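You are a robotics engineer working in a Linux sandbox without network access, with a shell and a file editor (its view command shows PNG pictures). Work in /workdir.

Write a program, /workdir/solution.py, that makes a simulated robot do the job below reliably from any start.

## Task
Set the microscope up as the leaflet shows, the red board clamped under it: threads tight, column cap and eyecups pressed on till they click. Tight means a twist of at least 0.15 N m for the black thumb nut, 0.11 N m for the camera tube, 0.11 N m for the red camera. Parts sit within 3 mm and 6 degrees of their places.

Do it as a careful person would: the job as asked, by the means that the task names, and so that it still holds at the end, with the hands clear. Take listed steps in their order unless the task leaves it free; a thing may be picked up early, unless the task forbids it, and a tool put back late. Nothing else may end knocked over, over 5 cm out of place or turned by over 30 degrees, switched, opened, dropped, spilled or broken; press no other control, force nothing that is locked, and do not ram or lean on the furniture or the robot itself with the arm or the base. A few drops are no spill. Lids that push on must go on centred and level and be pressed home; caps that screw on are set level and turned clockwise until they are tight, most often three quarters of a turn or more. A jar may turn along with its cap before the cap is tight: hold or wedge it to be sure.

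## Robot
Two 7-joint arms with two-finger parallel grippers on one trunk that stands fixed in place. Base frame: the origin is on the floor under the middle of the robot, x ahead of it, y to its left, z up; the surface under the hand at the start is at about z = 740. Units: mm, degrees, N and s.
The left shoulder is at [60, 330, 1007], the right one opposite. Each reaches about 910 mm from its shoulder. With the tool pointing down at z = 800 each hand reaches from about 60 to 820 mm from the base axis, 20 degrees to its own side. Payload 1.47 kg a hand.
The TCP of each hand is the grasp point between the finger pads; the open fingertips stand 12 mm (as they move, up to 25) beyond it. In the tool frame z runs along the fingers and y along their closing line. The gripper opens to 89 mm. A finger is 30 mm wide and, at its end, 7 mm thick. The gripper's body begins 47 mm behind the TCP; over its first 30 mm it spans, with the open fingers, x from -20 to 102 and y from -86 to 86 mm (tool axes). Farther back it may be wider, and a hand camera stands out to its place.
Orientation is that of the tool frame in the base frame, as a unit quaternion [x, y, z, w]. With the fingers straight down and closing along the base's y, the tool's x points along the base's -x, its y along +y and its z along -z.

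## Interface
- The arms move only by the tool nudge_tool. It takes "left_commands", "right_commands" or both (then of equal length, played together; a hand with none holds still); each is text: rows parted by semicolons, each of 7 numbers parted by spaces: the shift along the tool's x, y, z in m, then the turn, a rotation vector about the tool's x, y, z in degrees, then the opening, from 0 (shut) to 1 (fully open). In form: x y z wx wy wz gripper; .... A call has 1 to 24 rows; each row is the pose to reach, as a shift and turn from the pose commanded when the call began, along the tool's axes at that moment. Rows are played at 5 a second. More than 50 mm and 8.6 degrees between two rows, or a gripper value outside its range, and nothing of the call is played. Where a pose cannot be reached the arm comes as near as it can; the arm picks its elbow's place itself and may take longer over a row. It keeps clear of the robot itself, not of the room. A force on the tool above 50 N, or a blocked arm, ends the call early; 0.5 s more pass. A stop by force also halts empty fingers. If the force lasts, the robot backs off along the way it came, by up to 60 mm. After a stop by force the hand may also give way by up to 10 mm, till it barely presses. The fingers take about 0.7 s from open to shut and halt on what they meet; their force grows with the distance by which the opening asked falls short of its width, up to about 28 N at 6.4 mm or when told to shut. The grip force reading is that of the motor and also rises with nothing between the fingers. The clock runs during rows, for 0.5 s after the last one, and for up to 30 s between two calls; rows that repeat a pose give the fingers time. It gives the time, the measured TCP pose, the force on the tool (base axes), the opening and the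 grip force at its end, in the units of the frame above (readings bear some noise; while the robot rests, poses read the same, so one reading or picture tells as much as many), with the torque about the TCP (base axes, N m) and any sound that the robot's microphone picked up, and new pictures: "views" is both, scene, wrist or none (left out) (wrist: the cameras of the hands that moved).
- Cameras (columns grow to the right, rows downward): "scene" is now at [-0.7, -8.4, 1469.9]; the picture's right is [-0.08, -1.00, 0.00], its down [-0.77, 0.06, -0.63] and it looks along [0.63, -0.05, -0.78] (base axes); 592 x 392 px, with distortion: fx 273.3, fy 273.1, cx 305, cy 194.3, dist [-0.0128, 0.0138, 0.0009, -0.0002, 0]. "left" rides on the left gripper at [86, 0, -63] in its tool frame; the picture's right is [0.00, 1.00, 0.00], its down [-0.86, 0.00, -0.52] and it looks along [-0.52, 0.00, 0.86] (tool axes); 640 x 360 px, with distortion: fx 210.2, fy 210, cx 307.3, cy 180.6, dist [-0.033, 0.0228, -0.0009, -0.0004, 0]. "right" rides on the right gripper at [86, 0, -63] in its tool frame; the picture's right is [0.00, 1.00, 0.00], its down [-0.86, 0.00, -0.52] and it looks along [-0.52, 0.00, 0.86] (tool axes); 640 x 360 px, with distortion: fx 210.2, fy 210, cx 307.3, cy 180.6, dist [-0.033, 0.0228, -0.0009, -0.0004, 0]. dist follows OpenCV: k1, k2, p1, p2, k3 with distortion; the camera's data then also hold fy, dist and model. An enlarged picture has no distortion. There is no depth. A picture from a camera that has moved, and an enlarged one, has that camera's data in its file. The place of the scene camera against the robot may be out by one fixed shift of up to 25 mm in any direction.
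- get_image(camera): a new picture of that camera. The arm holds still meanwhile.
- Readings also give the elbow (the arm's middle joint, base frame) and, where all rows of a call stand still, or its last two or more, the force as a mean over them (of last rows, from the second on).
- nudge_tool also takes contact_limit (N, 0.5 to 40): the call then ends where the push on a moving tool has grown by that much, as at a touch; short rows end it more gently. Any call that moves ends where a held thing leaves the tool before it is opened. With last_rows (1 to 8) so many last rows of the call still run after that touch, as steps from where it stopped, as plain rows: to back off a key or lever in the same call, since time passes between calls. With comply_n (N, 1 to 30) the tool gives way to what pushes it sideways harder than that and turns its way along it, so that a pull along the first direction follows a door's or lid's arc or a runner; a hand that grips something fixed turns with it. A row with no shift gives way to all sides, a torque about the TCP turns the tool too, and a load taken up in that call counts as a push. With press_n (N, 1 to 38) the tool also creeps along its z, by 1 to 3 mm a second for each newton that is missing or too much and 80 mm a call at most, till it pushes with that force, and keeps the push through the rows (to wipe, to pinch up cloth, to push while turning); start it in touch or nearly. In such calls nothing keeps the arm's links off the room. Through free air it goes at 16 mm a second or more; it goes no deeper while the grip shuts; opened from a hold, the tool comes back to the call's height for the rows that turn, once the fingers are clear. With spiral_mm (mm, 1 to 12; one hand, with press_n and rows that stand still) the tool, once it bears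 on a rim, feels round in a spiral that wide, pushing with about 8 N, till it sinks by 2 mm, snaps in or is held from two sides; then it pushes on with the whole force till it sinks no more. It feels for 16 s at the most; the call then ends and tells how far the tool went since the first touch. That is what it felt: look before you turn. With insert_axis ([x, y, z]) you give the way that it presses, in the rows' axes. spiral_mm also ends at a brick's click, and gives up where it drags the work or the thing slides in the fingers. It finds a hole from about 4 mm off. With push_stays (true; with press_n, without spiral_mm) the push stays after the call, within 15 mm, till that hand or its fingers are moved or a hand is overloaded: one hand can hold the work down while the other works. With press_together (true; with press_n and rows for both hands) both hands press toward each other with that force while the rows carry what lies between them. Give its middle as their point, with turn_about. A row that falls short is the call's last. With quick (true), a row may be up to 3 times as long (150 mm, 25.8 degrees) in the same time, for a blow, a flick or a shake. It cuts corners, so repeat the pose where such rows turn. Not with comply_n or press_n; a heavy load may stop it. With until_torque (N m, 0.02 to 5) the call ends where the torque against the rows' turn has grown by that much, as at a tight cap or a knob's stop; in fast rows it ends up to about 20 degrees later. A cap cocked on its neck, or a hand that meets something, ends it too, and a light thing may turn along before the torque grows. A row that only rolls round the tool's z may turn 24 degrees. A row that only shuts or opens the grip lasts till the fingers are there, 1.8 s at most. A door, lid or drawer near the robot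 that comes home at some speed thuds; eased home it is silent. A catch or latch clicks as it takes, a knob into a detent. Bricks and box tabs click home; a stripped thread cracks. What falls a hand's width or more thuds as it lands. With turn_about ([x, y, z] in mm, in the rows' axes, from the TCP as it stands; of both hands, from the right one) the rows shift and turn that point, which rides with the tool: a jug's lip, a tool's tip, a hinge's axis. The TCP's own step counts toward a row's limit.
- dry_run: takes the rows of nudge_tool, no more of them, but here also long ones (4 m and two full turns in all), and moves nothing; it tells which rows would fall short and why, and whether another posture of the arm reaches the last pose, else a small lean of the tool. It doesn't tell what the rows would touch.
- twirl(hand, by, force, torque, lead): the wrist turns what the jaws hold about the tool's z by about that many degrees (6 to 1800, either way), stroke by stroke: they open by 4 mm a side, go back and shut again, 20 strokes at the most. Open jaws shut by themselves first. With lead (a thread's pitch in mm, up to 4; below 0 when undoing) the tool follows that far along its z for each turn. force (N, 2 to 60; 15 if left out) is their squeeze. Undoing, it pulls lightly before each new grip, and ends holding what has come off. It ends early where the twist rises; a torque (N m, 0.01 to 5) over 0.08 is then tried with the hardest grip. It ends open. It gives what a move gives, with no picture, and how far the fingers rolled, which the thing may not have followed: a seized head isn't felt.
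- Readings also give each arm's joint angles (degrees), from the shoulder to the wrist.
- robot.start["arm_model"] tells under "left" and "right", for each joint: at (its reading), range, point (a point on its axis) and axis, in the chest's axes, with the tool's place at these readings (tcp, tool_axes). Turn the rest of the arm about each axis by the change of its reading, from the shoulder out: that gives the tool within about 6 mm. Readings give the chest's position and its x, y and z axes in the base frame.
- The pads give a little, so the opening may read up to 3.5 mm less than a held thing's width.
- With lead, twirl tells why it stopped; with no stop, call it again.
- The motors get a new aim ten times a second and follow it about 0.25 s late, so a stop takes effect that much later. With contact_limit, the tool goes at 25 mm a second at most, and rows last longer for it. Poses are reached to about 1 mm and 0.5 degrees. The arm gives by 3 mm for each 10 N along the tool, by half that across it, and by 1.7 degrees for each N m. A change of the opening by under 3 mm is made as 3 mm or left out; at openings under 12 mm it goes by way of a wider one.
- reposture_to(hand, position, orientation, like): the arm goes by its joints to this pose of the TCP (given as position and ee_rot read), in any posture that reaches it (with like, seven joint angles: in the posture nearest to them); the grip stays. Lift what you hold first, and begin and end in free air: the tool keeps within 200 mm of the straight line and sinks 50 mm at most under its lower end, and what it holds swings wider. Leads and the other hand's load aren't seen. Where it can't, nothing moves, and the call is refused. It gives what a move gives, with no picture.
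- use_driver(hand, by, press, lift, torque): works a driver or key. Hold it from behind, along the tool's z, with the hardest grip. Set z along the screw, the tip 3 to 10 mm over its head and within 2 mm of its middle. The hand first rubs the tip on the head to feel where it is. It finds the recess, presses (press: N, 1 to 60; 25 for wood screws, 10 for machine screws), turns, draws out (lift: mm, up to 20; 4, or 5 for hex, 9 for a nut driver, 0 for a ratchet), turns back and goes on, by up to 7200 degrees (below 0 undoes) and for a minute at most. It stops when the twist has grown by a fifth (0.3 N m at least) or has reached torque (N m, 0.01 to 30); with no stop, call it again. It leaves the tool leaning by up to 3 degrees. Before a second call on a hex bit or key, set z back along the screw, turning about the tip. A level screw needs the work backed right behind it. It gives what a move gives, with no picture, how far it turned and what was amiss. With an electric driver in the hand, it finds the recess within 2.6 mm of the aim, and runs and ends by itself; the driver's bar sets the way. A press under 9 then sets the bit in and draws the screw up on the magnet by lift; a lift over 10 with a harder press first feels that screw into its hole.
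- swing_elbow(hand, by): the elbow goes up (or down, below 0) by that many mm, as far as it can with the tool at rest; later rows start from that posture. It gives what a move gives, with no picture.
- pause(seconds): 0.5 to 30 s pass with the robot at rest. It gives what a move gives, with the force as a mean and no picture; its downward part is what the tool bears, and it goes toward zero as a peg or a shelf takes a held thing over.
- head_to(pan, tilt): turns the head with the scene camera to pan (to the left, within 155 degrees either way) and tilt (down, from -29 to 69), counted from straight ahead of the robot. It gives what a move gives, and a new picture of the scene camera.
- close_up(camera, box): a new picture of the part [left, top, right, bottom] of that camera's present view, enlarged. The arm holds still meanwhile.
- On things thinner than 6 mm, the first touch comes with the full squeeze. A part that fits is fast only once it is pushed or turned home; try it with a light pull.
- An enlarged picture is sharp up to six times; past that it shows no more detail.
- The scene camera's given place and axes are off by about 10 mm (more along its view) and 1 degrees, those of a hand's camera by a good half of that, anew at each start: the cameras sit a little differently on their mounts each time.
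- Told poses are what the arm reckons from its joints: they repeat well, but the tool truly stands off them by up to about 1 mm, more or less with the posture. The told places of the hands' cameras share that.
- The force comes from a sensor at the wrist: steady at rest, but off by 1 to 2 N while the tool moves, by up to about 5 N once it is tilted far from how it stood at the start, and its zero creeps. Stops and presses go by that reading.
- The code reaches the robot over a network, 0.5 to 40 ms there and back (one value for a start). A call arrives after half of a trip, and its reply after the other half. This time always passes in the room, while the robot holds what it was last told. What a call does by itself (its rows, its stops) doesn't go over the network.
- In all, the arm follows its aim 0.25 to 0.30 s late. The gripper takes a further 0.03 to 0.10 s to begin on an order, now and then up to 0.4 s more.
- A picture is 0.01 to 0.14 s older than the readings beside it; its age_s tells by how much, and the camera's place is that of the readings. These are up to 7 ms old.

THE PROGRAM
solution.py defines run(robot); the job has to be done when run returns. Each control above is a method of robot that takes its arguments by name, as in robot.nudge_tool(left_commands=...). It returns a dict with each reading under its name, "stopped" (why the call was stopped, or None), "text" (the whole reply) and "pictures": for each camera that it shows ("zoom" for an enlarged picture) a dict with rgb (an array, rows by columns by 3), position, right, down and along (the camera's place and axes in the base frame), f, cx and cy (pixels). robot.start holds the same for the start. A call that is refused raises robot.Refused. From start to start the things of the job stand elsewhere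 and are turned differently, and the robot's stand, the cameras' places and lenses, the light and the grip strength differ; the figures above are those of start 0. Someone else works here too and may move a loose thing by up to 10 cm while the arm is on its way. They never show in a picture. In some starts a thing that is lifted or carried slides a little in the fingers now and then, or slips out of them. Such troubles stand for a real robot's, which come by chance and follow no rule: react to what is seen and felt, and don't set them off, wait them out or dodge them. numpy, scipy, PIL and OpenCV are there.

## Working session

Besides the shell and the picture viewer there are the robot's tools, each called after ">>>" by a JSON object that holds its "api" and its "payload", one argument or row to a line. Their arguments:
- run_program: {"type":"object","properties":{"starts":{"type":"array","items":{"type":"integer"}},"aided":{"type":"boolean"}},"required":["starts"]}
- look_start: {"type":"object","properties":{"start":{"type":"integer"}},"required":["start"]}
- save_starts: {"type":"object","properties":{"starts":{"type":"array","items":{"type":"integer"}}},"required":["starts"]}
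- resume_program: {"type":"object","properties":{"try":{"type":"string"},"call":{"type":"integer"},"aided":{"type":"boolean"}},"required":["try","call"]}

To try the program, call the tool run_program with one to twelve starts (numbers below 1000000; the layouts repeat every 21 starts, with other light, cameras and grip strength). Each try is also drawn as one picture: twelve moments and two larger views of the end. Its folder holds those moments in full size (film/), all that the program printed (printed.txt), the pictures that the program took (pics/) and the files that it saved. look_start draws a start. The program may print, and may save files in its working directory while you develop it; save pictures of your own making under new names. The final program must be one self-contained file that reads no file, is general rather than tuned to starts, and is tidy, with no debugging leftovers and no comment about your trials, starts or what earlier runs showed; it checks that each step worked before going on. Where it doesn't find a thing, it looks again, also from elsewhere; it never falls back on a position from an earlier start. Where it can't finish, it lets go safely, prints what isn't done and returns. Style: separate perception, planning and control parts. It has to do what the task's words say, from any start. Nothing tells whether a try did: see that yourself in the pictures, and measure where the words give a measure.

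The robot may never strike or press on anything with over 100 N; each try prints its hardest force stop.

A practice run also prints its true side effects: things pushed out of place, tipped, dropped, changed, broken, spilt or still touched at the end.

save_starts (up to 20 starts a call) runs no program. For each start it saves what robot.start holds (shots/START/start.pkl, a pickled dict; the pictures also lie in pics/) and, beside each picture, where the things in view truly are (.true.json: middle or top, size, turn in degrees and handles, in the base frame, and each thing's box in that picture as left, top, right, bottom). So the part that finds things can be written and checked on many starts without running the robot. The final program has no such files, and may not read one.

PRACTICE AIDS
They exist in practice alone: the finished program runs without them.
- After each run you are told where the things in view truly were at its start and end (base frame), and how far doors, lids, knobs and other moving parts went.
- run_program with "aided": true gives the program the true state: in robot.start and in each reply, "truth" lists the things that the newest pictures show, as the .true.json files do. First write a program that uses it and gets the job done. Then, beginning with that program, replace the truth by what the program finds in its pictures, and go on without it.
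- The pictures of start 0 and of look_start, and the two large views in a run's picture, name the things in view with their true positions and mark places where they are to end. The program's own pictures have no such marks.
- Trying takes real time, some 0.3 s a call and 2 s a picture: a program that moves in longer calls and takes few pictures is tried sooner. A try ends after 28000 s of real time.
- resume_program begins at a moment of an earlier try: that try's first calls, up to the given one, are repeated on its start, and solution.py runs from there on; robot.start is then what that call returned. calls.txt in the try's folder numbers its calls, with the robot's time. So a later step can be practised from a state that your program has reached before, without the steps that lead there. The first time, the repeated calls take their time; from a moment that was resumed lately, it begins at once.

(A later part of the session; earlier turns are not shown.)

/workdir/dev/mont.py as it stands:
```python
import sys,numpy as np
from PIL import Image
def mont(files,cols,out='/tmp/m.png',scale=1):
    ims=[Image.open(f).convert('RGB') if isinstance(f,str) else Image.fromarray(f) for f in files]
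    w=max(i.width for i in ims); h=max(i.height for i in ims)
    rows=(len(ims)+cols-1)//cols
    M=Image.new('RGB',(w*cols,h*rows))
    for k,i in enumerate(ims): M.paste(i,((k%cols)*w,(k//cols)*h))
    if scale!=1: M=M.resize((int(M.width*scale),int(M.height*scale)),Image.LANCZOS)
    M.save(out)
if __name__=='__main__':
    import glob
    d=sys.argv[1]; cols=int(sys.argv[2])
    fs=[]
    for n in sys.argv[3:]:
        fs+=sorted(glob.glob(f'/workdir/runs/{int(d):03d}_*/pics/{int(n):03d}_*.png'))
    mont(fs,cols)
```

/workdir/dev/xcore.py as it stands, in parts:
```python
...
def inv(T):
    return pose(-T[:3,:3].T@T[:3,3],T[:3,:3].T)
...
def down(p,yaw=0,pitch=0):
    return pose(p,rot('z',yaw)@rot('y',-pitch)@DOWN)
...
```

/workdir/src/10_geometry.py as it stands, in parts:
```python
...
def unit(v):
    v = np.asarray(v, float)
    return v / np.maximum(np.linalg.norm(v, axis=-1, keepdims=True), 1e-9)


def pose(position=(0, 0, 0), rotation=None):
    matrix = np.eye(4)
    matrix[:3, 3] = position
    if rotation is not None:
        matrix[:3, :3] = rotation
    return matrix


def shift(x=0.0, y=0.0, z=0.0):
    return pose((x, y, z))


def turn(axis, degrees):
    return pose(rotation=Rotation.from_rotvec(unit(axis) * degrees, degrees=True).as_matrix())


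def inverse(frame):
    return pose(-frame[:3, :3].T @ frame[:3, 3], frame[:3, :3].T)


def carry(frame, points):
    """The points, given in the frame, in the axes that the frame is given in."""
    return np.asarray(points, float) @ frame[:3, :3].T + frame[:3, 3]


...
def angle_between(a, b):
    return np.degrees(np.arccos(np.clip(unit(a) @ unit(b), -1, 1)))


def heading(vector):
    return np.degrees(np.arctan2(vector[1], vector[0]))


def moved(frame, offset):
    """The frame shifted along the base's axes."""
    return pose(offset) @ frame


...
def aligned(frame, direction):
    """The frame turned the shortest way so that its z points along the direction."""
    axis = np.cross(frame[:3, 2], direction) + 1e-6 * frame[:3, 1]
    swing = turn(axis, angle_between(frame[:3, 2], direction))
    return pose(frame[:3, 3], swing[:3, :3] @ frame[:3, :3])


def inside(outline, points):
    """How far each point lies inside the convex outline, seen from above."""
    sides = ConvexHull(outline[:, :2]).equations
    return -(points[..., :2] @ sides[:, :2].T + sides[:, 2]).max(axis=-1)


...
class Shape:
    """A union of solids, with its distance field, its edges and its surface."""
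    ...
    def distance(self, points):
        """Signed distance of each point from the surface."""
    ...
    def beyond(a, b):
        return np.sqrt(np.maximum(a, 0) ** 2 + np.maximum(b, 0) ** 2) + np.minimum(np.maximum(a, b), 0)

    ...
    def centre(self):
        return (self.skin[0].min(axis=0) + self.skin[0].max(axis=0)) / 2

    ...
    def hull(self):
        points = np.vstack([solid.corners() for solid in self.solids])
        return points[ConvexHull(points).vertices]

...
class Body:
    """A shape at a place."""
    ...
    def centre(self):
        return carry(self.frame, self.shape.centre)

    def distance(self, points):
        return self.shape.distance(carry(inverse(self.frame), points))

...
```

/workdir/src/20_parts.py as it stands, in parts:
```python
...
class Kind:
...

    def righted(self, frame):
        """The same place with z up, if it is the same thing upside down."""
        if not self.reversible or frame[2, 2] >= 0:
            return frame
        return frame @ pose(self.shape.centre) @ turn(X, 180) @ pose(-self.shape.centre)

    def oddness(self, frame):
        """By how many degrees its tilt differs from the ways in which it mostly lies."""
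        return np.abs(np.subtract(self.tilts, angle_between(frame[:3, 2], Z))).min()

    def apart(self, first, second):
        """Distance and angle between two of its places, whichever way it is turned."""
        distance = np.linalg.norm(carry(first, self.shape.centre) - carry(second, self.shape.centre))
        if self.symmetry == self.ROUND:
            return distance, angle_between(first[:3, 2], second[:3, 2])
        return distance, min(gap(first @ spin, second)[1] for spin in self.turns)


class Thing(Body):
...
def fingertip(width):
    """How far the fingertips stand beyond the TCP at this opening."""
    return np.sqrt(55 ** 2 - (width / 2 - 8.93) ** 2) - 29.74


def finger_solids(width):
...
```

>>> {"api": "run_program", "payload": {
  "starts": [1]
}}

```text
start 1: the program ran to its end; ended at 80 s after 37 calls; force stops 0; side effects: none; picture: runs/011_start1/film.png
truly, at the start (base frame, mm): blue board holder middle [643.0, -396.0, 757.0], turned 98.0 degrees; red logic board middle [542.0, -252.0, 755.0], turned -91.0 degrees; toe clamp middle [541.0, -332.0, 757.0], turned -91.0 degrees; toe clamp middle [540.0, -399.0, 757.0], turned -91.0 degrees; height sleeve middle [895.0, 180.0, 795.0], turned 159.0 degrees; focus arm middle [706.0, 392.0, 777.0], turned 71.0 degrees; zoom body middle [694.0, 234.0, 794.0], turned 2.0 degrees; binocular head middle [472.0, 65.0, 785.0], turned 0.0 degrees; eyepiece middle [479.0, 453.0, 764.0], turned 7.0 degrees; eyepiece middle [649.0, 147.0, 764.0], turned -34.0 degrees; spot lamp middle [683.0, -535.0, 787.0], turned 14.0 degrees; spot lamp middle [725.0, -294.0, 787.0], turned -32.0 degrees; black thumb nut middle [453.0, -28.0, 746.0], turned -55.0 degrees; black thumb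 nut middle [631.0, -208.0, 746.0], turned 43.0 degrees; column cap middle [501.0, -113.0, 748.0], turned -153.0 degrees; rubber eyecup middle [467.0, -255.0, 753.0], turned 91.0 degrees
truly, at the end (base frame, mm): blue board holder middle [643.0, -396.0, 757.0], turned 98.0 degrees; red logic board middle [542.0, -252.0, 755.0], turned -91.0 degrees; toe clamp middle [541.0, -332.0, 757.0], turned -91.0 degrees; toe clamp middle [540.0, -399.0, 757.0], turned -91.0 degrees; height sleeve middle [895.0, 180.0, 795.0], turned 159.0 degrees; focus arm middle [706.0, 392.0, 777.0], turned 71.0 degrees; zoom body middle [694.0, 234.0, 794.0], turned 2.0 degrees; binocular head middle [472.0, 65.0, 785.0], turned 0.0 degrees; eyepiece middle [479.0, 453.0, 764.0], turned 7.0 degrees; eyepiece middle [649.0, 147.0, 764.0], turned -34.0 degrees; spot lamp middle [683.0, -535.0, 787.0], turned 14.0 degrees; spot lamp middle [725.0, -294.0, 787.0], turned -32.0 degrees; black thumb nut middle [453.0, -28.0, 746.0], turned -55.0 degrees; black thumb nut middle [631.0, -208.0, 746.0], turned 43.0 degrees; column cap middle [501.0, -113.0, 748.0], turned -153.0 degrees; rubber eyecup middle [467.0, -255.0, 753.0], turned 91.0 degrees
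00] 90 0 t25.8 err [ 0.5  0.1 -0.1] [-118   26  106  134  -30   57  -84] [  51 -454 1278]
[650, 450, 920] 180 -30 t28.8 err [0.  1.  0.4] [-59  19  47 121 -18  17  -2] [ 159 -420 1273]
[800, 350, 920] 180 -45 t30.2 err [-0.3 -1.  -0.9] [-18  36  16  96 -37   5  26] [ 268 -383 1213]
swing-60 t31.8 err [ 0.3 -1.2 -0.3] [-48  54  60  90 -87  28  50] [ 263 -488 1157]
swing60 t33.3 err [ 0.6 -1.1 -0.6] [-19  37  17  96 -38   5  27] [ 269 -386 1212]
[600, 350, 920] 90 0 t36.5 err [-0.8 -0.2 -1. ] [-58  32  67 104 -33  66 -70] [ 193 -451 1244]
[600, 350, 920] 0 45 t39.6 err [0.1 1.  0.7] [ -84   21   76  132 -104    8  -98] [ 122 -443 1275]
[600, 350, 920] 0 60 t40.6 err [ 0.1 -0.1 -0.1] [ -92   42   87  137 -146   27  -70] [ 104 -530 1223]
[480, 150, 920] 0 0 t43.7 err [ 0.2 -1.5 -1.4] [ -61   26   91  123  -30   62 -134] [ 168 -416 1271]
[280, 470, 1050] 0 0 t46.2 err [-1.6  0.5 -0.8] [-130   75  141  135  -41  110 -159] [ -91 -560 1122]
[600, 150, 1050] 0 0 t49.0 err [-0.5  0.7  0.9] [-134  -22  144   80   13   83 -170] [ 184  245 1264]
[620, 20, 1070] 0 0 t50.3 err [-0.7  0.5 -0.2] [-140  -46  147   36   24  102 -159] [ 263  195 1177]
move left [ 640.    0. 1070.] err 22.2 0.3 None
[640, 0, 1070] 0 0 t52.0 err [-16.3  15.1  -1.1] [-145  -53  150   22   25  108 -156] [ 289  200 1146]
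[450, 100, 900] 0 0 t54.1 err [-0.9 -0.7 -0.2] [-100   -2  130  127    2   52 -151] [ 107  292 1298]
[450, 450, 900] 0 0 t57.0 err [-0.7 -1.5  0.5] [-114   35  104  134  -40   62 -166] [  42  497 1253]
[450, 450, 900] 90 0 t60.8 err [-0.2  1.6  0.5] [-128   18  113  135  -20   54  -92] [  57  414 1293]
[650, 450, 920] 180 -30 t63.8 err [ 0.8  0.4 -0.4] [-132  -29  114  116   63   34  -56] [ 204  241 1252]
[800, 350, 920] 180 -45 t65.1 err [-0.9  1.   0.6] [-141  -48  130   91   81   24  -54] [ 271  211 1180]
swing-60 t66.3 err [-1.   0.   1.2] [-130  -63  107   91   99   41  -55] [ 273  158 1124]
swing60 t67.5 err [-1.1  0.3  1.1] [-142  -47  131   91   81   23  -55] [ 271  213 1181]
[600, 350, 920] 90 0 t70.7 err [-0.2  0.4 -0.6] [-132  -27  121  104   26   64 -110] [ 198  243 1256]
[600, 350, 920] 0 45 t73.9 err [0.7 0.3 0.7] [-164   -5  154  144  -33  -15 -153] [ 135  332 1295]
[600, 350, 920] 0 60 t74.9 err [-0.5 -0.8 -0.7] [-150  -15  142  150  -16  -44 -164] [ 178  300 1278]
[480, 150, 920] 0 0 t77.7 err [-0.1  0.4  0.7] [ -17    1   40  124   -1   55 -156] [ 113  311 1299]
[280, 470, 1050] 0 0 t80.2 err [ 0.   0.5 -2.1] [  28  -60  -36  137  -30   96 -176] [-131  466 1190]
```

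```bash
cd /workdir; head -32 runs/011_start1/printed.txt | cut -c1-900
```

```text
pre t2.6 err [ 0.7 -1.   0.2] [  25  -23  -28  118  -11   83 -160] [   5  382 1295]
head pan, tilt: [-2.5, 48.2]
flip t7.7 err [ 0.3 -0.1 -0.1] [-146   26  144  118  -15   84 -156] [   5  405 1290]
pre t9.3 err [-0.9 -0.7  0. ] [  64  -41  -52  116  -31   92 -141] [  22 -500 1249]
head pan, tilt: [-2.5, 48.2]
flip t14.0 err [-0.2  0.4  0.8] [-112   44  127  116  -34   94 -138] [  30 -513 1240]
{'stopped': None, 'text': 'right hand would fall short: row 2, 3 (row 2: the arm is stretched; short by 49.0 mm and 0.0 degrees; no clear posture reaches the last pose from here)', 'right hand would fall short': 'row 2, 3 (row 2: the arm is stretched; short by 49.0 mm and 0.0 degrees; no clear posture reaches the last pose from here)', 'pictures': {}}
every row is in reach
right hand would fall short: row 1, 2 (row 1: joint 7 at its end (1 is at the shoulder); short by 4.0 mm and 2.0 degrees; another posture of the arm reaches the last pose)
[600, 150, 1050] 0 0 t16.1 err [-0.6 -0.6 -1.1] [ -29   35   70   78  -33   89 -142] [ 244 -376 1236]
[620, 20, 1070] 0 0 t17.4 err [-0.2  1.   0.5] [  12   51   56   34  -42  106 -139] [ 292 -237 1168]
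move right [ 640.    0. 1070.] err 22.5 0.4 None
[640, 0, 1070] 0 0 t18.3 err [-16.3 -15.5  -0.9] [  20   56   52   20  -44  110 -143] [ 291 -201 1144]
[450, 100, 900] 0 0 t20.6 err [ 0.8 -1.3  0.6] [ -53   26   90  125  -31   58 -126] [ 178 -401 1271]
[450, 450, 900] 0 0 t22.8 err [-1.  -0.3  0.3] [-110   47  103  132  -49   70 -160] [  39 -542 1215]
[450, 450, 900] 90 0 t25.8 err [ 0.5  0.1 -0.1] [-118   26  106  134  -30   57  -84] [  51 -454 1278]
[650, 450, 920] 180 -30 t28.8 err [0.  1.  0.4] [-59  19  47 121 -18  17  -2] [ 159 -420 1273]
[800, 350, 920] 180 -45 t30.2 err [-0.3 -1.  -0.9] [-18  36  16  96 -37   5  26] [ 268 -383 1213]
swing-60 t31.8 err [ 0.3 -1.2 -0.3] [-48  54  60  90 -87  28  50] [ 263 -488 1157]
swing60 t33.3 err [ 0.6 -1.1 -0.6] [-19  37  17  96 -38   5  27] [ 269 -386 1212]
[600, 350, 920] 90 0 t36.5 err [-0.8 -0.2 -1. ] [-58  32  67 104 -33  66 -70] [ 193 -451 1244]
[600, 350, 920] 0 45 t39.6 err [0.1 1.  0.7] [ -84   21   76  132 -104    8  -98] [ 122 -443 1275]
[600, 350, 920] 0 60 t40.6 err [ 0.1 -0.1 -0.1] [ -92   42   87  137 -146   27  -70] [ 104 -530 1223]
[480, 150, 920] 0 0 t43.7 err [ 0.2 -1.5 -1.4] [ -61   26   91  123  -30   62 -134] [ 168 -416 1271]
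[280, 470, 1050] 0 0 t46.2 err [-1.6  0.5 -0.8] [-130   75  141  135  -41  110 -159] [ -91 -560 1122]
[600, 150, 1050] 0 0 t49.0 err [-0.5  0.7  0.9] [-134  -22  144   80   13   83 -170] [ 184  245 1264]
[620, 20, 1070] 0 0 t50.3 err [-0.7  0.5 -0.2] [-140  -46  147   36   24  102 -159] [ 263  195 1177]
move left [ 640.    0. 1070.] err 22.2 0.3 None
[640, 0, 1070] 0 0 t52.0 err [-16.3  15.1  -1.1] [-145  -53  150   22   25  108 -156] [ 289  200 1146]
[450, 100, 900] 0 0 t54.1 err [-0.9 -0.7 -0.2] [-100   -2  130  127    2   52 -151] [ 107  292 1298]
[450, 450, 900] 0 0 t57.0 err [-0.7 -1.5  0.5] [-114   35  104  134  -40   62 -166] [  42  497 1253]
[450, 450, 900] 90 0 t60.8 err [-0.2  1.6  0.5] [-128   18  113  135  -20   54  -92] [  57  414 1293]
```

```bash
cd /workdir
cat > src/50_plan.py <<'E'


# =====================================================================================
# Planning: the leaflet's steps, and where each thing can be held
# =====================================================================================

@dataclass(eq=False)
class Step:
    """A thing of this kind goes to a seat on an earlier one, guided over the last mm of its way down."""
    name: str
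    kind: str
    parent: str
    seat: np.ndarray
    guided: float
    drop: float = 0.0
    clicks: bool = False
    twist: float = 0.0


def pair(kind, parent, seats, guided, **more):
    return [Step(f'{side} {kind}', kind, parent.format(side), seat, guided, **more)
            for side, seat in zip(('left', 'right'), seats)]


STEPS = [
    Step('holder', 'holder', 'base', shift(z=DECK), 5),
    Step('board', 'board', 'holder', shift(z=12), 3, drop=2.5),
    *pair('clamp', 'holder', [shift(0, STUD_Y * side, 13.8) for side in SIDES], 20),
    *pair('nut', 'holder', [shift(0, STUD_Y * side, 21.8) for side in SIDES], 12, twist=0.15),
    Step('sleeve', 'sleeve', 'base', shift(COLUMN_X, 0, 30), COLUMN_TOP - 30),
    Step('arm', 'arm', 'base', shift(COLUMN_X, 0, 140), COLUMN_TOP - 140),
    Step('cap', 'cap', 'base', shift(COLUMN_X, 0, COLUMN_TOP - 11), 11, clicks=True),
    Step('zoom', 'zoom', 'arm', shift(-COLUMN_X, 0, -18), 49),
    Step('head', 'head', 'zoom', shift(z=88.5), 19),
    *pair('eyepiece', 'head', [mouth @ shift(z=-20) for mouth in MOUTHS], 20),
    *pair('eyecup', '{} eyepiece', [shift(z=42)] * 2, 6, clicks=True),
    Step('tube', 'tube', 'head', PORT, 7, twist=0.11),
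    Step('camera', 'camera', 'tube', shift(z=35), 7, twist=0.11),
    *pair('lamp', 'base', [shift(0, SOCKET_Y * side, DECK) @ turn(Z, -90 * side) for side in SIDES], 16)]


@dataclass
class Pinch:
    """Two opposite faces: the point between them, their heading, and how far past it the fingertips may go."""
    middle: tuple
    heading: float
    width: float
    depths: tuple
    cost: float = 0.0
    steepest: float = 180.0


PINCHES = {
    'holder': [Pinch((0, 0, 7.5), 0, 52, (5.5, 3.5))],
    'board': [Pinch((0, 0, 1), 0, 34, (2.7,), steepest=0), Pinch((0, 0, 1), 0, 34, (0.5,), 4, steepest=10)],
    'clamp': [Pinch((0, 0, 6), 90, 34, (2.8, 1), steepest=10), Pinch((0, 0, 6), 0, 16, (2.8, 1), 2)],
    'nut': [Pinch((0, 0, 8.5), 0, 24, (6, 4.8, 3.5))],
    'sleeve': [Pinch((0, 0, 92), 0, 38, (14, 8)), Pinch((0, 0, 65), 0, 38, (14, 8), 1)],
    'arm': [Pinch((-6, 0, 45), 90, 52, (14, 9)), Pinch((0, 0, 46), 0, 52, (12, 7))],
    'cap': [Pinch((0, 0, 8.5), 0, 34, (6.5, 5, 3.5))],
    'zoom': [*(Pinch((0, 0, 98), across, 46, (10, 7, 4)) for across in (0, 90)),
             *(Pinch((0, 0, 72), across, 56.4, (14, 9), 0.5) for across in (0, 90))],
    'head': [Pinch((12, 0, 42), 90, 54, (16, 11, 7))],
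    'eyepiece': [Pinch((0, 0, 34), 0, 30, (11, 8, 5))],
    'eyecup': [Pinch((0, 0, 11), 0, 35, (8, 6, 4))],
    'tube': [Pinch((0, 0, 21), 0, 29, (14, 10, 6))],
    'camera': [Pinch((0, 0, 28), 0, 46, (15, 10))],
    'lamp': [Pinch((0, 0, 30), across, 24, (11, 8, 5)) for across in (0, 90)]}
LEANS = (*range(-60, 61, 10), -75, 75, -90, 90, -120, 120, -150, 150, 180)


@dataclass(eq=False)
class Grasp:
    """The tool's frame in the frame of the thing that it holds."""
    tool: np.ndarray
    width: float
    cost: float


@lru_cache(maxsize=None)
def grasps_of(kind):
    grasps = []
    for pinch in PINCHES[kind.name]:
        flips = (0, 180)[:1 + kind.symmetry % 2]
        for flip, lean, aside, depth in product(flips, LEANS, (0, -8, 8), pinch.depths):
            if abs(lean) <= pinch.steepest and (lean or not aside):
                tool = (pose(pinch.middle) @ turn(Z, pinch.heading - 90 + flip) @ turn(Y, 180 + lean)
                        @ shift(-aside, 0, depth - fingertip(pinch.width)))
                cost = pinch.cost + min(abs(lean) / 25, 3) + 0.12 * (pinch.depths[0] - depth) + 0.04 * abs(aside)
                grasps.append(Grasp(tool, pinch.width, cost))
    return grasps


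# =====================================================================================
# Planning: the reach of the arms and the room that they need
# =====================================================================================

DOWN = turn(Y, 180)


def beads(start, end, radius):
    """Balls (rows of centre and radius) along a line."""
    count = int(np.linalg.norm(np.subtract(end, start)) / radius) + 2
    return np.c_[np.linspace(start, end, count), np.full(count, radius)]


@lru_cache(maxsize=200)
def hand_balls(width, spacing=5):
    """Balls that cover the gripper, its camera and the wrist, in the tool's frame."""
    rims = Shape(finger_solids(width), spacing).edges
    rows = [rims[rims[:, 9] == 0][:, [0, 1, 2, 9]],
            beads((91, 0, -68), (91, 0, -69), 21), beads((88, 0, -80), (33, 0, -118), 12),
            beads((-42, -10, -96), (-42, 10, -96), 20), beads((0, 0, -150), (0, 0, -245), 48)]
    rows += [beads((x, radius - 54, z), (x, 54 - radius, z), radius)
             for x, z, radius in ((12, -57, 11), (-12, -57, 11), (0, -56, 10), (0, -80, 26), (0, -112, 35))]
    knuckle = [np.interp(width, (0, 22, 44, 67, WIDEST), values) for values in ((45, 56, 65, 74, 81), (-42, -48, -55, -63, -71))]
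    tip, half = fingertip(width), width / 2
    for side in SIDES:
        rows += [beads((x, side * (half + 9), tip - 45), (x, side * 20, -76), 7) for x in (-9, 9)]
        bends = [(0, side * y, z) for y, z in ((half + 10, tip - 36), (half + 26, tip - 61), knuckle, (45, -91))]
        rows += [beads(start, end, 9) for start, end in zip(bends, bends[1:])]
    return np.vstack(rows)


def shape_balls(shape, frame):
    """Balls that cover a shape at a frame."""
    return np.c_[carry(frame, probe_of(shape, 50).points[:3].T), np.full(probe_of(shape, 50).points.shape[1], shape.radius / 8)]


def spread_balls(frames, balls):
    """The balls, given in a frame, at each of the frames."""
    centres = balls[:, :3] @ frames[:, :3, :3].swapaxes(1, 2) + frames[:, None, :3, 3]
    return np.concatenate([centres, np.broadcast_to(balls[:, 3:], (*centres.shape[:2], 1))], axis=2)


def clearance(balls, bodies, enough):
    """For each set of balls, its least distance from the bodies, up to what is enough."""
    least = np.full(balls.shape[:2], float(enough))
    centres, radii = balls[..., :3], balls[..., 3]
    low, high = (centres - balls[..., 3:]).min(axis=(0, 1)), (centres + balls[..., 3:]).max(axis=(0, 1))
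    for body in bodies:
        if np.linalg.norm(body.centre - body.centre.clip(low, high)) < body.shape.radius + enough:
            local = carry(inverse(body.frame), centres)
            outside = np.maximum(body.shape.hull.min(axis=0) - local, local - body.shape.hull.max(axis=0))
            near = outside.max(axis=2) < radii + enough
            least[near] = np.minimum(least[near], body.shape.distance(local[near]) - radii[near])
    return least.min(axis=1)


def headroom(balls):
    return (balls[..., 2] - balls[..., 3]).min(axis=-1) - TABLE


def excess(values, easy, limit):
    """A cost that grows from 0 at the easy value to 1 at the limit, and is infinite beyond."""
    share = np.maximum((np.asarray(values) - easy) / (limit - easy), 0)
    return np.where(share > 1, np.inf, share ** 2)


class Limb:
    """What one arm can reach with its elbow up and out. A state is a tool's position, lean and unwound yaw."""

    UPPER, FORE, FORE_BEND, TOOL, OFFSET, SWIVEL = 297.7, 351.2, np.radians(12.7), 246.8, 76.0, np.radians(30)

    def __init__(self, name, shoulder):
        self.name, self.shoulder, self.side = name, np.array(shoulder, float), np.sign(shoulder[1])
        self.home = shift(300, 480 * self.side, 1060) @ turn(Z, 60 * self.side) @ DOWN

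    def posture(self, frames):
        """The tool's root, the wrist, and the direction from there up the forearm."""
        along = frames[..., :3, 2]
        wrist = root = frames[..., :3, 3] - self.TOOL * along
        for _ in range(3):
            span = np.linalg.norm(self.shoulder - wrist, axis=-1, keepdims=True)
            back = (self.shoulder - wrist) / span
            level = unit(np.cross(back, Z))
            out = np.cos(self.SWIVEL) * np.cross(level, back) + np.sin(self.SWIVEL) * self.side * level
            cosine = (self.FORE ** 2 + span ** 2 - self.UPPER ** 2) / (2 * self.FORE * span)
            rise = np.arccos(cosine.clip(-1, 1)) + self.FORE_BEND
            forearm = np.cos(rise) * back + np.sin(rise) * out
            wrist = root + self.OFFSET * unit(forearm - along * np.sum(forearm * along, axis=-1, keepdims=True))
        return root, wrist, forearm

    def roll(self, frames):
        """The tool's yaw, and how far it has rolled from the place near the end of the last joint's range."""
        yaw = np.degrees(np.arctan2(-frames[..., 1, 0] - frames[..., 0, 1], frames[..., 1, 1] - frames[..., 0, 0]))
        reach = frames[..., :3, 3] - self.TOOL * frames[..., :3, 2] - self.shoulder
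        radial = np.degrees(np.arctan2(reach[..., 1], reach[..., 0]))
        roll = (self.side * (yaw - radial) + 45) % 360 - 45
        return radial + self.side * roll, roll

    def strain(self, frames):
        """A cost for each frame of the tool; infinite where the arm can't take it."""
        _, wrist, forearm = self.posture(frames)
        span, roll = np.linalg.norm(wrist - self.shoulder, axis=-1), self.roll(frames)[1]
        straight = -np.sum(forearm * frames[..., :3, 2], axis=-1)
        return (3 * excess(span, 590, 640) + excess(-span, -330, -250) + 2 * excess(-roll, -5, 35)
                + 2 * excess(roll, 250, 300) + excess(straight, 0.9, 1.01) + 2 * excess(-straight, 0.5, 0.9)
                + 6 * excess(np.arccos(-frames[..., 2, 2].clip(-1, 1)), 0, np.radians(95))
                + excess(-self.side * wrist[..., 1], 0, 200))

    def balls(self, frames, held):
        """The balls of the hand, the wrist and the forearm at each frame."""
        root, wrist, forearm = self.posture(frames)
        limb = [((root + wrist) / 2, 55)] + [(wrist + up * forearm, 68 + up / 14) for up in range(0, 281, 70)]
        limb = np.stack([np.c_[centres, np.full(len(frames), radius)] for centres, radius in limb], axis=1)
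        return np.concatenate([spread_balls(frames, held), limb], axis=1)

    def state(self, frame):
        along = frame[:3, 2]
        return np.r_[frame[:3, 3], unit(np.cross(-Z, along))[:2] * angle_between(-Z, along), self.roll(frame)[0]]

    @staticmethod
    def frames(states):
        lean = Rotation.from_rotvec(states[:, 3:] * (1, 1, 0), degrees=True)
        frames = np.tile(pose(), (len(states), 1, 1))
        frames[:, :3, :3] = (lean * Rotation.from_rotvec(states[:, 3:] * Z, degrees=True)).as_matrix()
        frames[:, :3, 3] = states[:, :3]
        return frames @ DOWN

    def between(self, first, second, stride, swing):
        """Frames from one state to another, at most the stride (mm) and the swing (degrees) apart."""
        change = second - first
        count = int(max(np.linalg.norm(change[:3]) / stride, (np.linalg.norm(change[3:5]) + abs(change[5])) / swing))
        return self.frames(np.linspace(first, second, count + 2))


def cheapest_path(costs, revise):
    """The cheapest nodes from node 0 to node 1, where revise tells what a link with a hopeful cost really costs."""
    while True:
        best, before = np.r_[0, np.full(len(costs) - 1, np.inf)], np.zeros(len(costs), int)
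        changed = np.array([0])
        while len(changed):
            offers = best[changed, None] + costs[changed]
            better = np.flatnonzero(offers.min(axis=0) < np.minimum(best, best[1]))
            before[better], best[better] = changed[offers.argmin(axis=0)[better]], offers.min(axis=0)[better]
            changed = better
        if np.isinf(best[1]):
            return None
        path = [1]
        while path[0]:
            path.insert(0, before[path[0]])
        for link in reversed(list(zip(path, path[1:]))):
            cost = revise(*sorted(link))
            if cost > costs[link] + 1e-6:
                costs[link] = costs[link[::-1]] = cost
                break
        else:
            return path


def find_way(limb, start, end, held, bodies):
    """States from start to end that keep the arm and what it holds clear of the bodies, and high over the table."""
    ends = [limb.state(start), limb.state(end)]
    states = list(ends)
    for state, pull, rise in product(ends, (0, 0.3, 0.6, 1), (0, 50, 110, 190)):
        front = np.array([420, 200 * limb.side, max(state[2], 930)])
        states.append(np.r_[state[:3] + pull * (front - state[:3]) + rise * Z, state[3:]])
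        if pull == 1 or rise == 110:
            states.append(states[-1] * (1, 1, 1, 0, 0, 1))
    states = np.array(states)
    change = states[:, None] - states
    lengths = np.linalg.norm(change[..., :3], axis=2) + np.linalg.norm(change[..., 3:], axis=2) + 40
    at_ends = limb.balls(np.array([start, end]), held)
    least = min(10, clearance(at_ends, bodies, 20).min() - 2)
    lowest = min(25, headroom(at_ends).min() - 2)

    @lru_cache(maxsize=None)
    def revise(first, second):
        frames = limb.between(states[first], states[second], 20, 10)
        strain, roll = limb.strain(frames)[1:-1], limb.roll(frames)[1]
        if np.isinf(strain).any() or np.abs(np.diff(roll)).max() > 90:
            return np.inf
        balls = limb.balls(frames, held)
        sideways = np.linalg.norm(change[first, second] * (1, 1, 0, 1, 1, 1))
        return (lengths[first, second] * (1 + 8 * excess(-clearance(balls, bodies, 40), -40, -least).mean())
                + 8 * sideways * excess(-headroom(balls), -135, -lowest).mean() + 2 * strain.sum())

    reachable = np.isfinite(limb.strain(limb.frames(states))) | (np.arange(len(states)) < 2)
    path = cheapest_path(np.where(reachable & reachable[:, None], lengths, np.inf), revise)
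    return path and list(states[path])


# =====================================================================================
# Planning: which hand takes a thing how, and where it is put down on the way
# =====================================================================================

STROKE = 90


@dataclass(eq=False)
class Station:
    """A place of a thing: its like frames, its way out, and how far and how wide open the empty hand comes."""
    frames: list
    way_out: np.ndarray
    standoff: float = 140.0
    gaps: tuple = (7.0, 3.5)
    stroke: float = 0.0
    cost: float = 0.0

    def sweeps(self, frames, tools, count):
        """The tool's frames along the empty hand's way, and along the way that it goes with the thing."""
        shares = np.linspace(0, 1, count) ** 2
        strokes = [frames @ turn(Z, -self.stroke * share) @ np.linalg.inv(frames) @ tools
                   for share in np.linspace(1, 0, count, endpoint=False) if self.stroke]
        return (np.array([tools @ shift(z=-self.standoff * share) for share in shares] + strokes),
                np.array([pose(self.way_out * share) @ tools for share in shares[::max(1, count // 6)]]
                         + [pose(self.way_out) @ tools]))


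@dataclass
class Visit:
    """A hand's call at a station."""
    station: Station
    frame: np.ndarray
    tool: np.ndarray
    opening: float

    @property
    def hover(self):
        return self.tool @ shift(z=-self.station.standoff)

    @property
    def lifted(self):
        return moved(self.tool, self.station.way_out)


@dataclass
class Leg:
    limb: Limb
    grasp: Grasp
    pick: Visit
    put: Visit


def lying_station(thing):
    return Station([thing.frame @ spin for spin in thing.kind.turns], 40 * Z)


def seat_station(step, seat):
    spins = Kind('thread', None, Kind.ROUND).turns if step.twist else KINDS[step.kind].turns
    return Station([seat @ shift(z=step.drop) @ spin for spin in spins], seat[:3, 2] * (step.guided + 25),
                   standoff=60, gaps=(3.5,), stroke=STROKE if step.twist else 0)


def spare_stations(thing, bodies, outline):
    """Free places on the table at which the thing can be put down to be taken anew."""
    kind = thing.kind
    rests = kind.rests if angle_between(thing.frame[:3, 2], Z) > 110 else kind.rests[:1]
    spots = np.array(list(product(range(440, 761, 20), range(-480, 481, 20), [TABLE])), float)
    girth = max(np.linalg.norm(carry(rest, kind.shape.hull)[:, :2], axis=1).max() for rest in rests)
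    posts = np.stack([np.c_[spots + height * Z, np.zeros(len(spots))] for height in (3, 25, 60)], axis=1)
    room = np.minimum(clearance(posts, bodies, 200), inside(outline, spots) + 5) - girth
    worth = 3 * excess(-room, -70, -12) + np.abs(spots[:, 1]) / 600 + np.abs(spots[:, 0] - 500) / 400
    stations = []
    for _ in range(10):
        best = worth.argmin()
        for rest in rests if np.isfinite(worth[best]) else ():
            for yaw in range(0, 360 // kind.symmetry if abs(rest[2, 2]) > 0.99 else 360, 30):
                frame = pose(spots[best]) @ turn(Z, yaw) @ rest
                stations.append(replace(lying_station(Thing(kind, frame)), cost=3 + worth[best] / 2))
        worth[np.linalg.norm(spots - spots[best], axis=1) < 90] = np.inf
    return stations


@lru_cache(maxsize=None)
def suits(kind, grasp, opening):
    """Whether the open hand gets to the grasp, and shuts, without meeting the thing elsewhere."""
    way = np.array([grasp.tool @ shift(z=-back) for back in range(0, 61, 6)])
    thing = [Body(kind.shape, pose())]
    return (clearance(spread_balls(way, hand_balls(opening)), thing, 5).min() > 2
            and clearance(spread_balls(way[:1], hand_balls(grasp.width)), thing, 5).min() > -1.2)


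class RouteSearch:
    """Finds the legs by which the hands bring a thing from the first station to the second, by way of others."""

    def __init__(self, kind, stations, holds, bodies):
        self.kind, self.stations, self.holds, self.bodies = kind, stations, holds, bodies
        self.hopes = [self.screen(station) for station in stations]
        self.visits = {}
        count = len(stations)
        self.costs = np.full((count + len(holds),) * 2, np.inf)
        self.costs[:count, count:] = [hopes.min(axis=1) for hopes in self.hopes]
        self.costs[count:, :count] = self.costs[:count, count:].T

    def screen(self, station):
        """The hopeful cost of each hold at each of the station's frames, by reach and by height over the table."""
        hopes = np.full((len(self.holds), len(station.frames)), np.inf)
        for limb, width in {(limb, grasp.width) for limb, grasp in self.holds}:
            rows = [row for row, hold in enumerate(self.holds) if hold[0] is limb and hold[1].width == width]
            frames = np.tile(station.frames, (len(rows), 1, 1))
            tools = frames @ np.repeat([self.holds[row][1].tool for row in rows], len(station.frames), axis=0)
            costs = np.repeat([self.holds[row][1].cost / 2 + station.cost + 0.01 for row in rows], len(station.frames))
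            clear = (tools[:, 2, 2] < 0.1) & (headroom(spread_balls(tools, hand_balls(width, 12))) > 1.2)
            ways = np.concatenate(station.sweeps(frames[clear], tools[clear], 2))
            costs[clear] += limb.strain(ways).max(axis=0, initial=0)
            costs[clear] += np.where(np.ptp(limb.roll(ways)[1], axis=0) > 180, np.inf, 0)
            hopes[rows] = np.where(clear, costs, np.inf).reshape(len(rows), -1)
        return hopes

    def visit(self, station, limb, grasp, frame):
        """The visit with the opening that suits best, and what its closeness to other things costs."""
        tool = frame @ grasp.tool
        empty, laden = station.sweeps(frame, tool, 13)
        best = (np.inf, None)
        for rank, gap_ in enumerate(station.gaps):
            span = 2 * np.linalg.norm(self.kind.shape.hull[:, :2], axis=1).max() if station.stroke else grasp.width
            opening = round(min(span + 2 * gap_, WIDEST), 1)
            least = np.inf if suits(self.kind, grasp, opening) else 0
            for frames, width in ((laden[:1], grasp.width), (empty, opening), (laden, grasp.width)):
                if least > 0.7:
                    balls = limb.balls(frames, hand_balls(width))
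                    least = min(least, clearance(balls, self.bodies, 12).min(), 12 * (headroom(balls).min() > 1))
            cost = rank + 4 * excess(-least, -12, -0.7) ** 2
            if cost < best[0]:
                best = (cost, Visit(station, frame, tool, opening))
            if cost < 1:
                break
        return best

    def revise(self, place, node):
        hold = node - len(self.stations)
        station, hopes = self.stations[place], self.hopes[place][hold]
        while np.isfinite(hopes.min()) and (place, hold, hopes.argmin()) not in self.visits:
            spin = hopes.argmin()
            cost, self.visits[place, hold, spin] = self.visit(station, *self.holds[hold], station.frames[spin])
            hopes[spin] += cost
        return hopes.min()

    def routes(self):
        """Routes with their costs, the cheapest first; each leaves out the visits of the one before."""
        while path := cheapest_path(self.costs, self.revise):
            places, holds = path[::2], [node - len(self.stations) for node in path[1::2]]
            legs = []
            for hold, ends in zip(holds, zip(places, places[1:])):
                visits = [self.visits[place, hold, self.hopes[place][hold].argmin()] for place in ends]
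                legs.append(Leg(*self.holds[hold], *visits))
            yield legs, sum(self.costs[link] for link in zip(path, path[1:]))
            for place in places[:2]:
                hopes = self.hopes[place][holds[0]]
                hopes[hopes.argmin()] += 2
E
cat > dev/p1.py <<'E'
from lib import *
LIMBS=[Limb('left',(60,330,1007)),Limb('right',(60,-330,1007))]
def desc(l):
    def v(x):
        s=l.limb.state(x.tool); return '(%d,%d l%d r%d o%d)'%(x.frame[0,3],x.frame[1,3],np.hypot(*s[3:5]),l.limb.roll(x.tool)[1],x.opening)
    return '%s g%d/%.1f %s>%s'%(l.limb.name[0],angle_between(l.grasp.tool[:3,2],-Z),l.grasp.cost,v(l.pick),v(l.put))
def sim(s,full):
    T=[Thing(KINDS[n],f) for n,f in pickle.load(open('det/%d.pkl'%s,'rb'))]; out=pickle.load(open('det/o%d.pkl'%s,'rb'))
    placed={'base':[t for t in T if t.kind.name=='base'][0]}; o=[]; t00=time.time()
    for st in STEPS:
        t0=time.time(); seat=placed[st.parent].frame@st.seat
        c=[t for t in T if t.kind.name==st.kind and t not in placed.values()]
        if not c: o.append(st.name+' MISSING'); continue
        th=max(c,key=lambda t:t.centre[1]); B=[t for t in T if t is not th]
        if angle_between(th.frame[:3,2],Z)<8 or st.kind=='clamp': th.frame=aligned(th.frame,Z) if st.kind!='arm' else th.frame
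        holds=[(l,g) for l in LIMBS for g in grasps_of(th.kind)]
        S=[lying_station(th),seat_station(st,seat)]
        r=next(RouteSearch(th.kind,S,holds,B).routes(),None)
        if r is None or r[1]>10: r=next(RouteSearch(th.kind,S+spare_stations(th,B,out),holds,B).routes(),None)
        t1=time.time(); txt='NO ROUTE'
        if r:
            txt='%.1f '%r[1]+' | '.join(desc(l) for l in r[0])
            for l in r[0]:
                hb=hand_balls(l.grasp.width,12)
                w=[find_way(l.limb,l.limb.home,l.pick.hover,hand_balls(WIDEST,12),B+[Body(th.shape,l.pick.frame)]),
                   find_way(l.limb,l.pick.lifted,l.put.lifted,np.vstack([hb,shape_balls(th.shape,inverse(l.grasp.tool))]),B),
                   find_way(l.limb,l.put.hover,l.limb.home,hand_balls(l.put.opening,12),B+[Body(th.shape,l.put.frame)])]
                txt+=' w'+''.join(str(len(x)) if x else 'X' for x in w)
        if full or not r or 'X' in txt or r[1]>17: o.append('%s: %s  %.1fs %.1fs'%(st.name,txt,t1-t0,time.time()-t1))
        th.frame=seat; placed[st.name]=th
    print(s,placed['base'].frame[:2,3].round(),'%.0fs'%(time.time()-t00),'\n   '+'\n   '.join(o),flush=True)
if __name__=='__main__':
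    for s in map(int,sys.argv[1:]): sim(s,len(sys.argv)==2)
E
cd dev; export OMP_NUM_THREADS=1 OPENBLAS_NUM_THREADS=1; timeout 550 python3 p1.py 0
```

```text
0 [602. -91.] 38s 
   holder: 1.3 r g0/0.2 (656,-307 l0 r93 o66)>(601,-91 l0 r113 o59) w242  0.6s 1.6s
   board: 4.3 r g0/0.0 (552,-296 l0 r93 o48)>(601,-91 l0 r113 o41) w242  0.1s 1.1s
   left clamp: 2.8 r g9/0.9 (552,-376 l10 r174 o48)>(601,-47 l10 r29 o41) w242  0.4s 0.6s
   right clamp: 3.1 r g9/0.9 (551,-443 l9 r167 o48)>(601,-135 l9 r198 o41) w232  0.3s 1.0s
   left nut: 9.7 r g39/2.2 (813,-67 l39 r119 o38)>(601,-47 l40 r118 o31) w252  2.9s 2.5s
   right nut: 0.9 r g0/0.3 (498,-592 l0 r207 o38)>(601,-135 l0 r49 o31) w242  2.6s 0.6s
   sleeve: 3.7 r g30/1.5 (465,260 l30 r135 o52)>(698,-91 l30 r205 o45) w242  0.2s 1.0s
   arm: 8.0 l g49/2.3 (718,372 l44 r273 o66)>(698,-91 l49 r109 o59) w242  0.1s 0.9s
   cap: 2.3 r g9/0.6 (426,-234 l10 r38 o48)>(698,-91 l10 r201 o41) w242  0.2s 0.5s
   zoom: 3.2 l g30/1.9 (813,145 l29 r151 o60)>(601,-91 l30 r226 o53) w242  0.2s 0.7s
   head: 1.3 r g0/0.0 (481,158 l34 r144 o68)>(601,-91 l0 r203 o61) w243  0.1s 0.9s
   left eyepiece: 1.2 l g0/0.4 (463,371 l0 r129 o44)>(564,-60 l30 r242 o37) w242  1.2s 0.7s
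   right eyepiece: 1.2 r g0/0.4 (453,-25 l0 r152 o44)>(564,-122 l30 r195 o37) w342  2.1s 1.1s
   left eyecup: 1.2 r g0/0.0 (455,-114 l0 r105 o49)>(543,-61 l30 r202 o42) w242  1.3s 1.6s
   right eyecup: 1.2 r g0/0.0 (578,-618 l0 r210 o49)>(543,-123 l30 r195 o42) w242  0.8s 1.0s
   tube: NO ROUTE  1.0s 0.0s
   camera: 1.4 r g19/0.8 (745,-553 l19 r216 o60)>(618,-91 l20 r120 o69) w242  0.1s 0.8s
   left lamp: 6.7 r g49/3.0 (768,-245 l50 r94 o38)>(601,4 l50 r224 o31) w2X4  0.4s 4.6s
   right lamp: 2.1 r g9/1.1 (687,-412 l9 r5 o38)>(601,-187 l10 r279 o31) w232  0.3s 2.3s
```

```bash
cd /workdir/dev; export OMP_NUM_THREADS=1 OPENBLAS_NUM_THREADS=1; cat > t.py <<'E'
from p1 import *
s=0
T=[Thing(KINDS[n],f) for n,f in pickle.load(open('det/%d.pkl'%s,'rb'))]; out=pickle.load(open('det/o%d.pkl'%s,'rb'))
placed={'base':[t for t in T if t.kind.name=='base'][0]}
for st in STEPS:
    seat=placed[st.parent].frame@st.seat
    th=max([t for t in T if t.kind.name==st.kind and t not in placed.values()],key=lambda t:t.centre[1]); B=[t for t in T if t is not th]
    if st.name=='tube': break
    th.frame=seat; placed[st.name]=th
holds=[(l,g) for l in LIMBS for g in grasps_of(th.kind)]
print(th.frame,seat)
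R=RouteSearch(th.kind,[lying_station(th),seat_station(st,seat)]+spare_stations(th,B,out),holds,B)
print([np.isfinite(h.min(1)).sum() for h in R.hopes])
for p in (0,1,2):
    print(p,[(holds[h][0].name[0],int(angle_between(holds[h][1].tool[:3,2],-Z)),round(c,1)) for h in np.argsort(R.hopes[p].min(1))[:30:3] for c in [float(R.revise(p,h+len(R.stations)))]])
E
python3 t.py
```

```text
[[   0.38    0.13    0.92  776.18]
 [   0.87    0.27   -0.4  -354.44]
 [  -0.31    0.95   -0.01  754.18]
 [   0.      0.      0.      1.  ]] [[   1.     -0.     -0.    618.53]
 [   0.      1.     -0.    -91.87]
 [   0.      0.      1.   1012.39]
 [   0.      0.      0.      1.  ]]
[np.int64(8), np.int64(244), np.int64(158), np.int64(158), np.int64(149), np.int64(127), np.int64(79), np.int64(158), np.int64(158), np.int64(76), np.int64(109), np.int64(158)]
0 [('r', 120, 2.5), ('r', 120, 2.6), ('r', 149, 4.3), ('r', 180, inf), ('r', 180, inf), ('r', 180, inf), ('r', 149, inf), ('r', 180, inf), ('r', 150, inf), ('r', 150, inf)]
1 [('r', 9, 0.9), ('r', 9, 1.1), ('r', 9, 1.3), ('r', 9, 0.8), ('r', 19, 1.5), ('r', 9, 1.0), ('r', 19, 1.1), ('r', 20, inf), ('r', 19, 1.2), ('r', 9, 1.2)]
2 [('l', 0, 3.1), ('l', 0, 3.3), ('l', 9, 3.3), ('l', 9, 3.5), ('l', 9, 3.5), ('l', 9, 3.5), ('r', 9, 3.6), ('r', 9, 3.6), ('l', 20, 3.7), ('l', 9, 3.7)]
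```

```bash
cd /workdir; python3 - <<'E'
p='src/50_plan.py'; s=open(p).read()
s=s.replace("""    rests = kind.rests if angle_between(thing.frame[:3, 2], Z) > 110 else kind.rests[:1]
""","""    toppled = angle_between(thing.frame[:3, 2], Z) > 60
    rests = [rest for rest in kind.rests if rest[2, 2] > 0.99 or toppled and abs(rest[2, 2]) < 0.25][:3]
""")
s=s.replace("""    for _ in range(10):
        best = worth.argmin()
        for rest in rests if np.isfinite(worth[best]) else ():""","""    for rank in range(10):
        best = worth.argmin()
        for rest in rests[:3 if rank < 4 else 1] if np.isfinite(worth[best]) else ():""")
a=s.index("def find_way("); b=s.index("# =====",a)
s=s[:a]+'''def find_way(limb, start, end, held, bodies):
    """States from start to end that keep the arm and what it holds clear of the bodies, and high over the table."""
    ends = [limb.state(start), limb.state(end)]
    states = list(ends)
    for state, pull, rise in product(ends, (0, 0.3, 0.6, 1), (0, 50, 110, 190)):
        front = np.array([420, 200 * limb.side, max(state[2], 930)])
        states.append(np.r_[state[:3] + pull * (front - state[:3]) + rise * Z, state[3:]])
        if pull == 1 or rise == 110:
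            states.append(states[-1] * (1, 1, 1, 0, 0, 1))
    plain, chance = len(states), np.random.default_rng(0)
    states = np.r_[states, np.repeat(states, 5, axis=0) + chance.normal(size=(5 * plain, 6)) * (70, 90, 40, 12, 12, 30)]
    change = states[:, None] - states
    lengths = np.linalg.norm(change[..., :3], axis=2) + np.linalg.norm(change[..., 3:], axis=2) + 40
    at_ends = limb.balls(np.array([start, end]), held)
    least = min(10, clearance(at_ends, bodies, 20).min() - 2)
    lowest = min(25, headroom(at_ends).min() - 2)

    def crowding(frames):
        balls = limb.balls(frames, held)
        return excess(-clearance(balls, bodies, 40), -40, -least), excess(-headroom(balls), -135, -lowest)

    @lru_cache(maxsize=None)
    def revise(first, second):
        frames = limb.between(states[first], states[second], 20, 10)
        strain, roll = limb.strain(frames)[1:-1], limb.roll(frames)[1]
        if np.isinf(strain).any() or np.abs(np.diff(roll)).max() > 90:
            return np.inf
        near, low = crowding(frames)
        sideways = np.linalg.norm(change[first, second] * (1, 1, 0, 1, 1, 1)) + 1
        return lengths[first, second] * (1 + 8 * near.mean()) + 8 * sideways * low.mean() + 2 * strain.sum()

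    for count in (plain, len(states)):
        frames = limb.frames(states[:count])
        free = np.isfinite(limb.strain(frames) + sum(crowding(frames))) | (np.arange(count) < 2)
        costs = np.where(free & free[:, None], lengths[:count, :count], np.inf)
        if path := cheapest_path(costs * (1 if count == plain else 3), revise):
            return list(states[path])


'''+s[b:]
open(p,'w').write(s)
p='src/20_parts.py'; s=open(p).read()
a=s.index("    def righted("); b=s.index("    def oddness")
s=s[:a]+'''    def righted(self, frame):
        """The same place: with z up if the thing is the same upside down, and with y level if it is round."""
        if self.reversible and frame[2, 2] < 0:
            frame = frame @ pose(self.shape.centre) @ turn(X, 180) @ pose(-self.shape.centre)
        return frame @ turn(Z, heading(frame[2])) if self.symmetry == self.ROUND else frame

'''+s[b:]
open(p,'w').write(s)
p='dev/p1.py'; s=open(p).read()
s=s.replace("        holds=[","        th.frame=th.kind.righted(th.frame)\n        holds=[").replace("r[1]>17","r[1]>14")
open(p,'w').write(s)
E
cd dev; export OMP_NUM_THREADS=1 OPENBLAS_NUM_THREADS=1; (timeout 570 python3 p1.py 0 1 2 3 4 5 6 7 8 9 > /tmp/da.txt 2>&1 &) ; timeout 570 python3 p1.py 10 11 12 13 14 15 16 17 18 19 > /tmp/db.txt 2>&1; cat /tmp/da.txt /tmp/db.txt
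```

```text
0 [602. -91.] 57s 
   tube: 17.8 r g120/3.8 (776,-354 l29 r25 o43)>(460,-80 l30 r131 o43) | r g29/2.5 (460,-80 l59 r90 o43)>(618,-91 l30 r-9 o36) w252 w253  4.2s 5.7s
1 [602. -40.] 67s 
   left eyecup: NO ROUTE  15.5s 0.0s
   tube: 17.7 r g75/3.5 (817,-318 l15 r-4 o43)>(479,0 l14 r44 o43) | r g20/2.1 (479,0 l69 r245 o43)>(619,-39 l20 r-20 o36) w252 w453  4.9s 5.5s
2 [602. -40.] 59s 
   tube: 18.4 r g75/4.3 (840,-156 l24 r214 o43)>(460,19 l14 r123 o43) | r g20/2.1 (460,19 l69 r101 o43)>(618,-39 l19 r-20 o36) w242 w353  5.6s 7.4s
   right lamp MISSING
3 [603. -90.] 60s 
   sleeve: NO ROUTE  9.3s 0.0s
   tube: 18.2 r g120/3.8 (742,-362 l29 r-1 o43)>(460,-80 l30 r131 o43) | r g29/2.5 (460,-80 l59 r90 o43)>(619,-89 l29 r-8 o36) w252 w253  4.4s 6.2s
4 [ 602. -141.] 75s 
   holder: NO ROUTE  0.1s 0.0s
   tube: 16.9 r g89/3.5 (594,-705 l0 r105 o43)>(450,-142 l0 r262 o43) | r g29/2.5 (450,-142 l59 r56 o43)>(619,-140 l30 r4 o36) w243 w253  5.6s 6.6s
5 [602.  60.] 53s 
   tube: NO ROUTE  4.8s 0.0s
6 [601. -39.] 78s 
   tube: 17.2 r g89/4.0 (784,-332 l15 r110 o43)>(479,0 l0 r39 o43) | r g20/2.1 (479,0 l69 r245 o43)>(618,-39 l19 r-20 o36) w242 w453  4.5s 6.5s
   left lamp: NO ROUTE  24.9s 0.0s
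7 [601. -40.] 68s 
   holder: NO ROUTE  0.0s 0.0s
10 [603. -39.] 70s 
   tube: 21.4 r g120/3.8 (798,-255 l29 r154 o36)>(477,-109 l30 r48 o43) | r g20/2.1 (477,-109 l69 r272 o43)>(620,-39 l20 r-20 o36) w242 w453  4.3s 8.7s
   left lamp: NO ROUTE  23.9s 0.0s
11 [601.  60.] 69s 
   cap: NO ROUTE  2.9s 0.0s
   left lamp: NO ROUTE  17.2s 0.0s
12 [602.  60.] 95s 
   zoom: NO ROUTE  37.3s 0.0s
   tube: 21.2 r g75/4.3 (773,-20 l20 r293 o36)>(459,-19 l14 r134 o43) | l g20/2.1 (459,-19 l69 r101 o43)>(619,60 l19 r79 o36) w252 w353  4.6s 7.2s
13 [602.  59.] 52s 
   tube: NO ROUTE  4.7s 0.0s
14 [602.  60.] 55s 
   
15 [602. -40.] 59s 
   
16 [ 602. -140.] 71s 
   holder: NO ROUTE  0.4s 0.0s
   left nut: NO ROUTE  17.9s 0.0s
   tube: 15.8 r g90/3.5 (633,-658 l0 r225 o43)>(460,-40 l0 r123 o43) | r g20/2.1 (460,-40 l69 r93 o43)>(618,-140 l20 r4 o36) w252 w353  5.3s 7.7s
   left lamp: 15.4 r g39/2.3 (815,-445 l40 r189 o38)>(505,242 l40 r208 o38) | l g20/1.8 (505,242 l20 r214 o38)>(601,-43 l19 r298 o31) w252 w243  7.1s 8.0s
17 [602.  60.] 74s 
   arm: NO ROUTE  0.1s 0.0s
   left lamp: NO ROUTE  23.4s 0.0s
```

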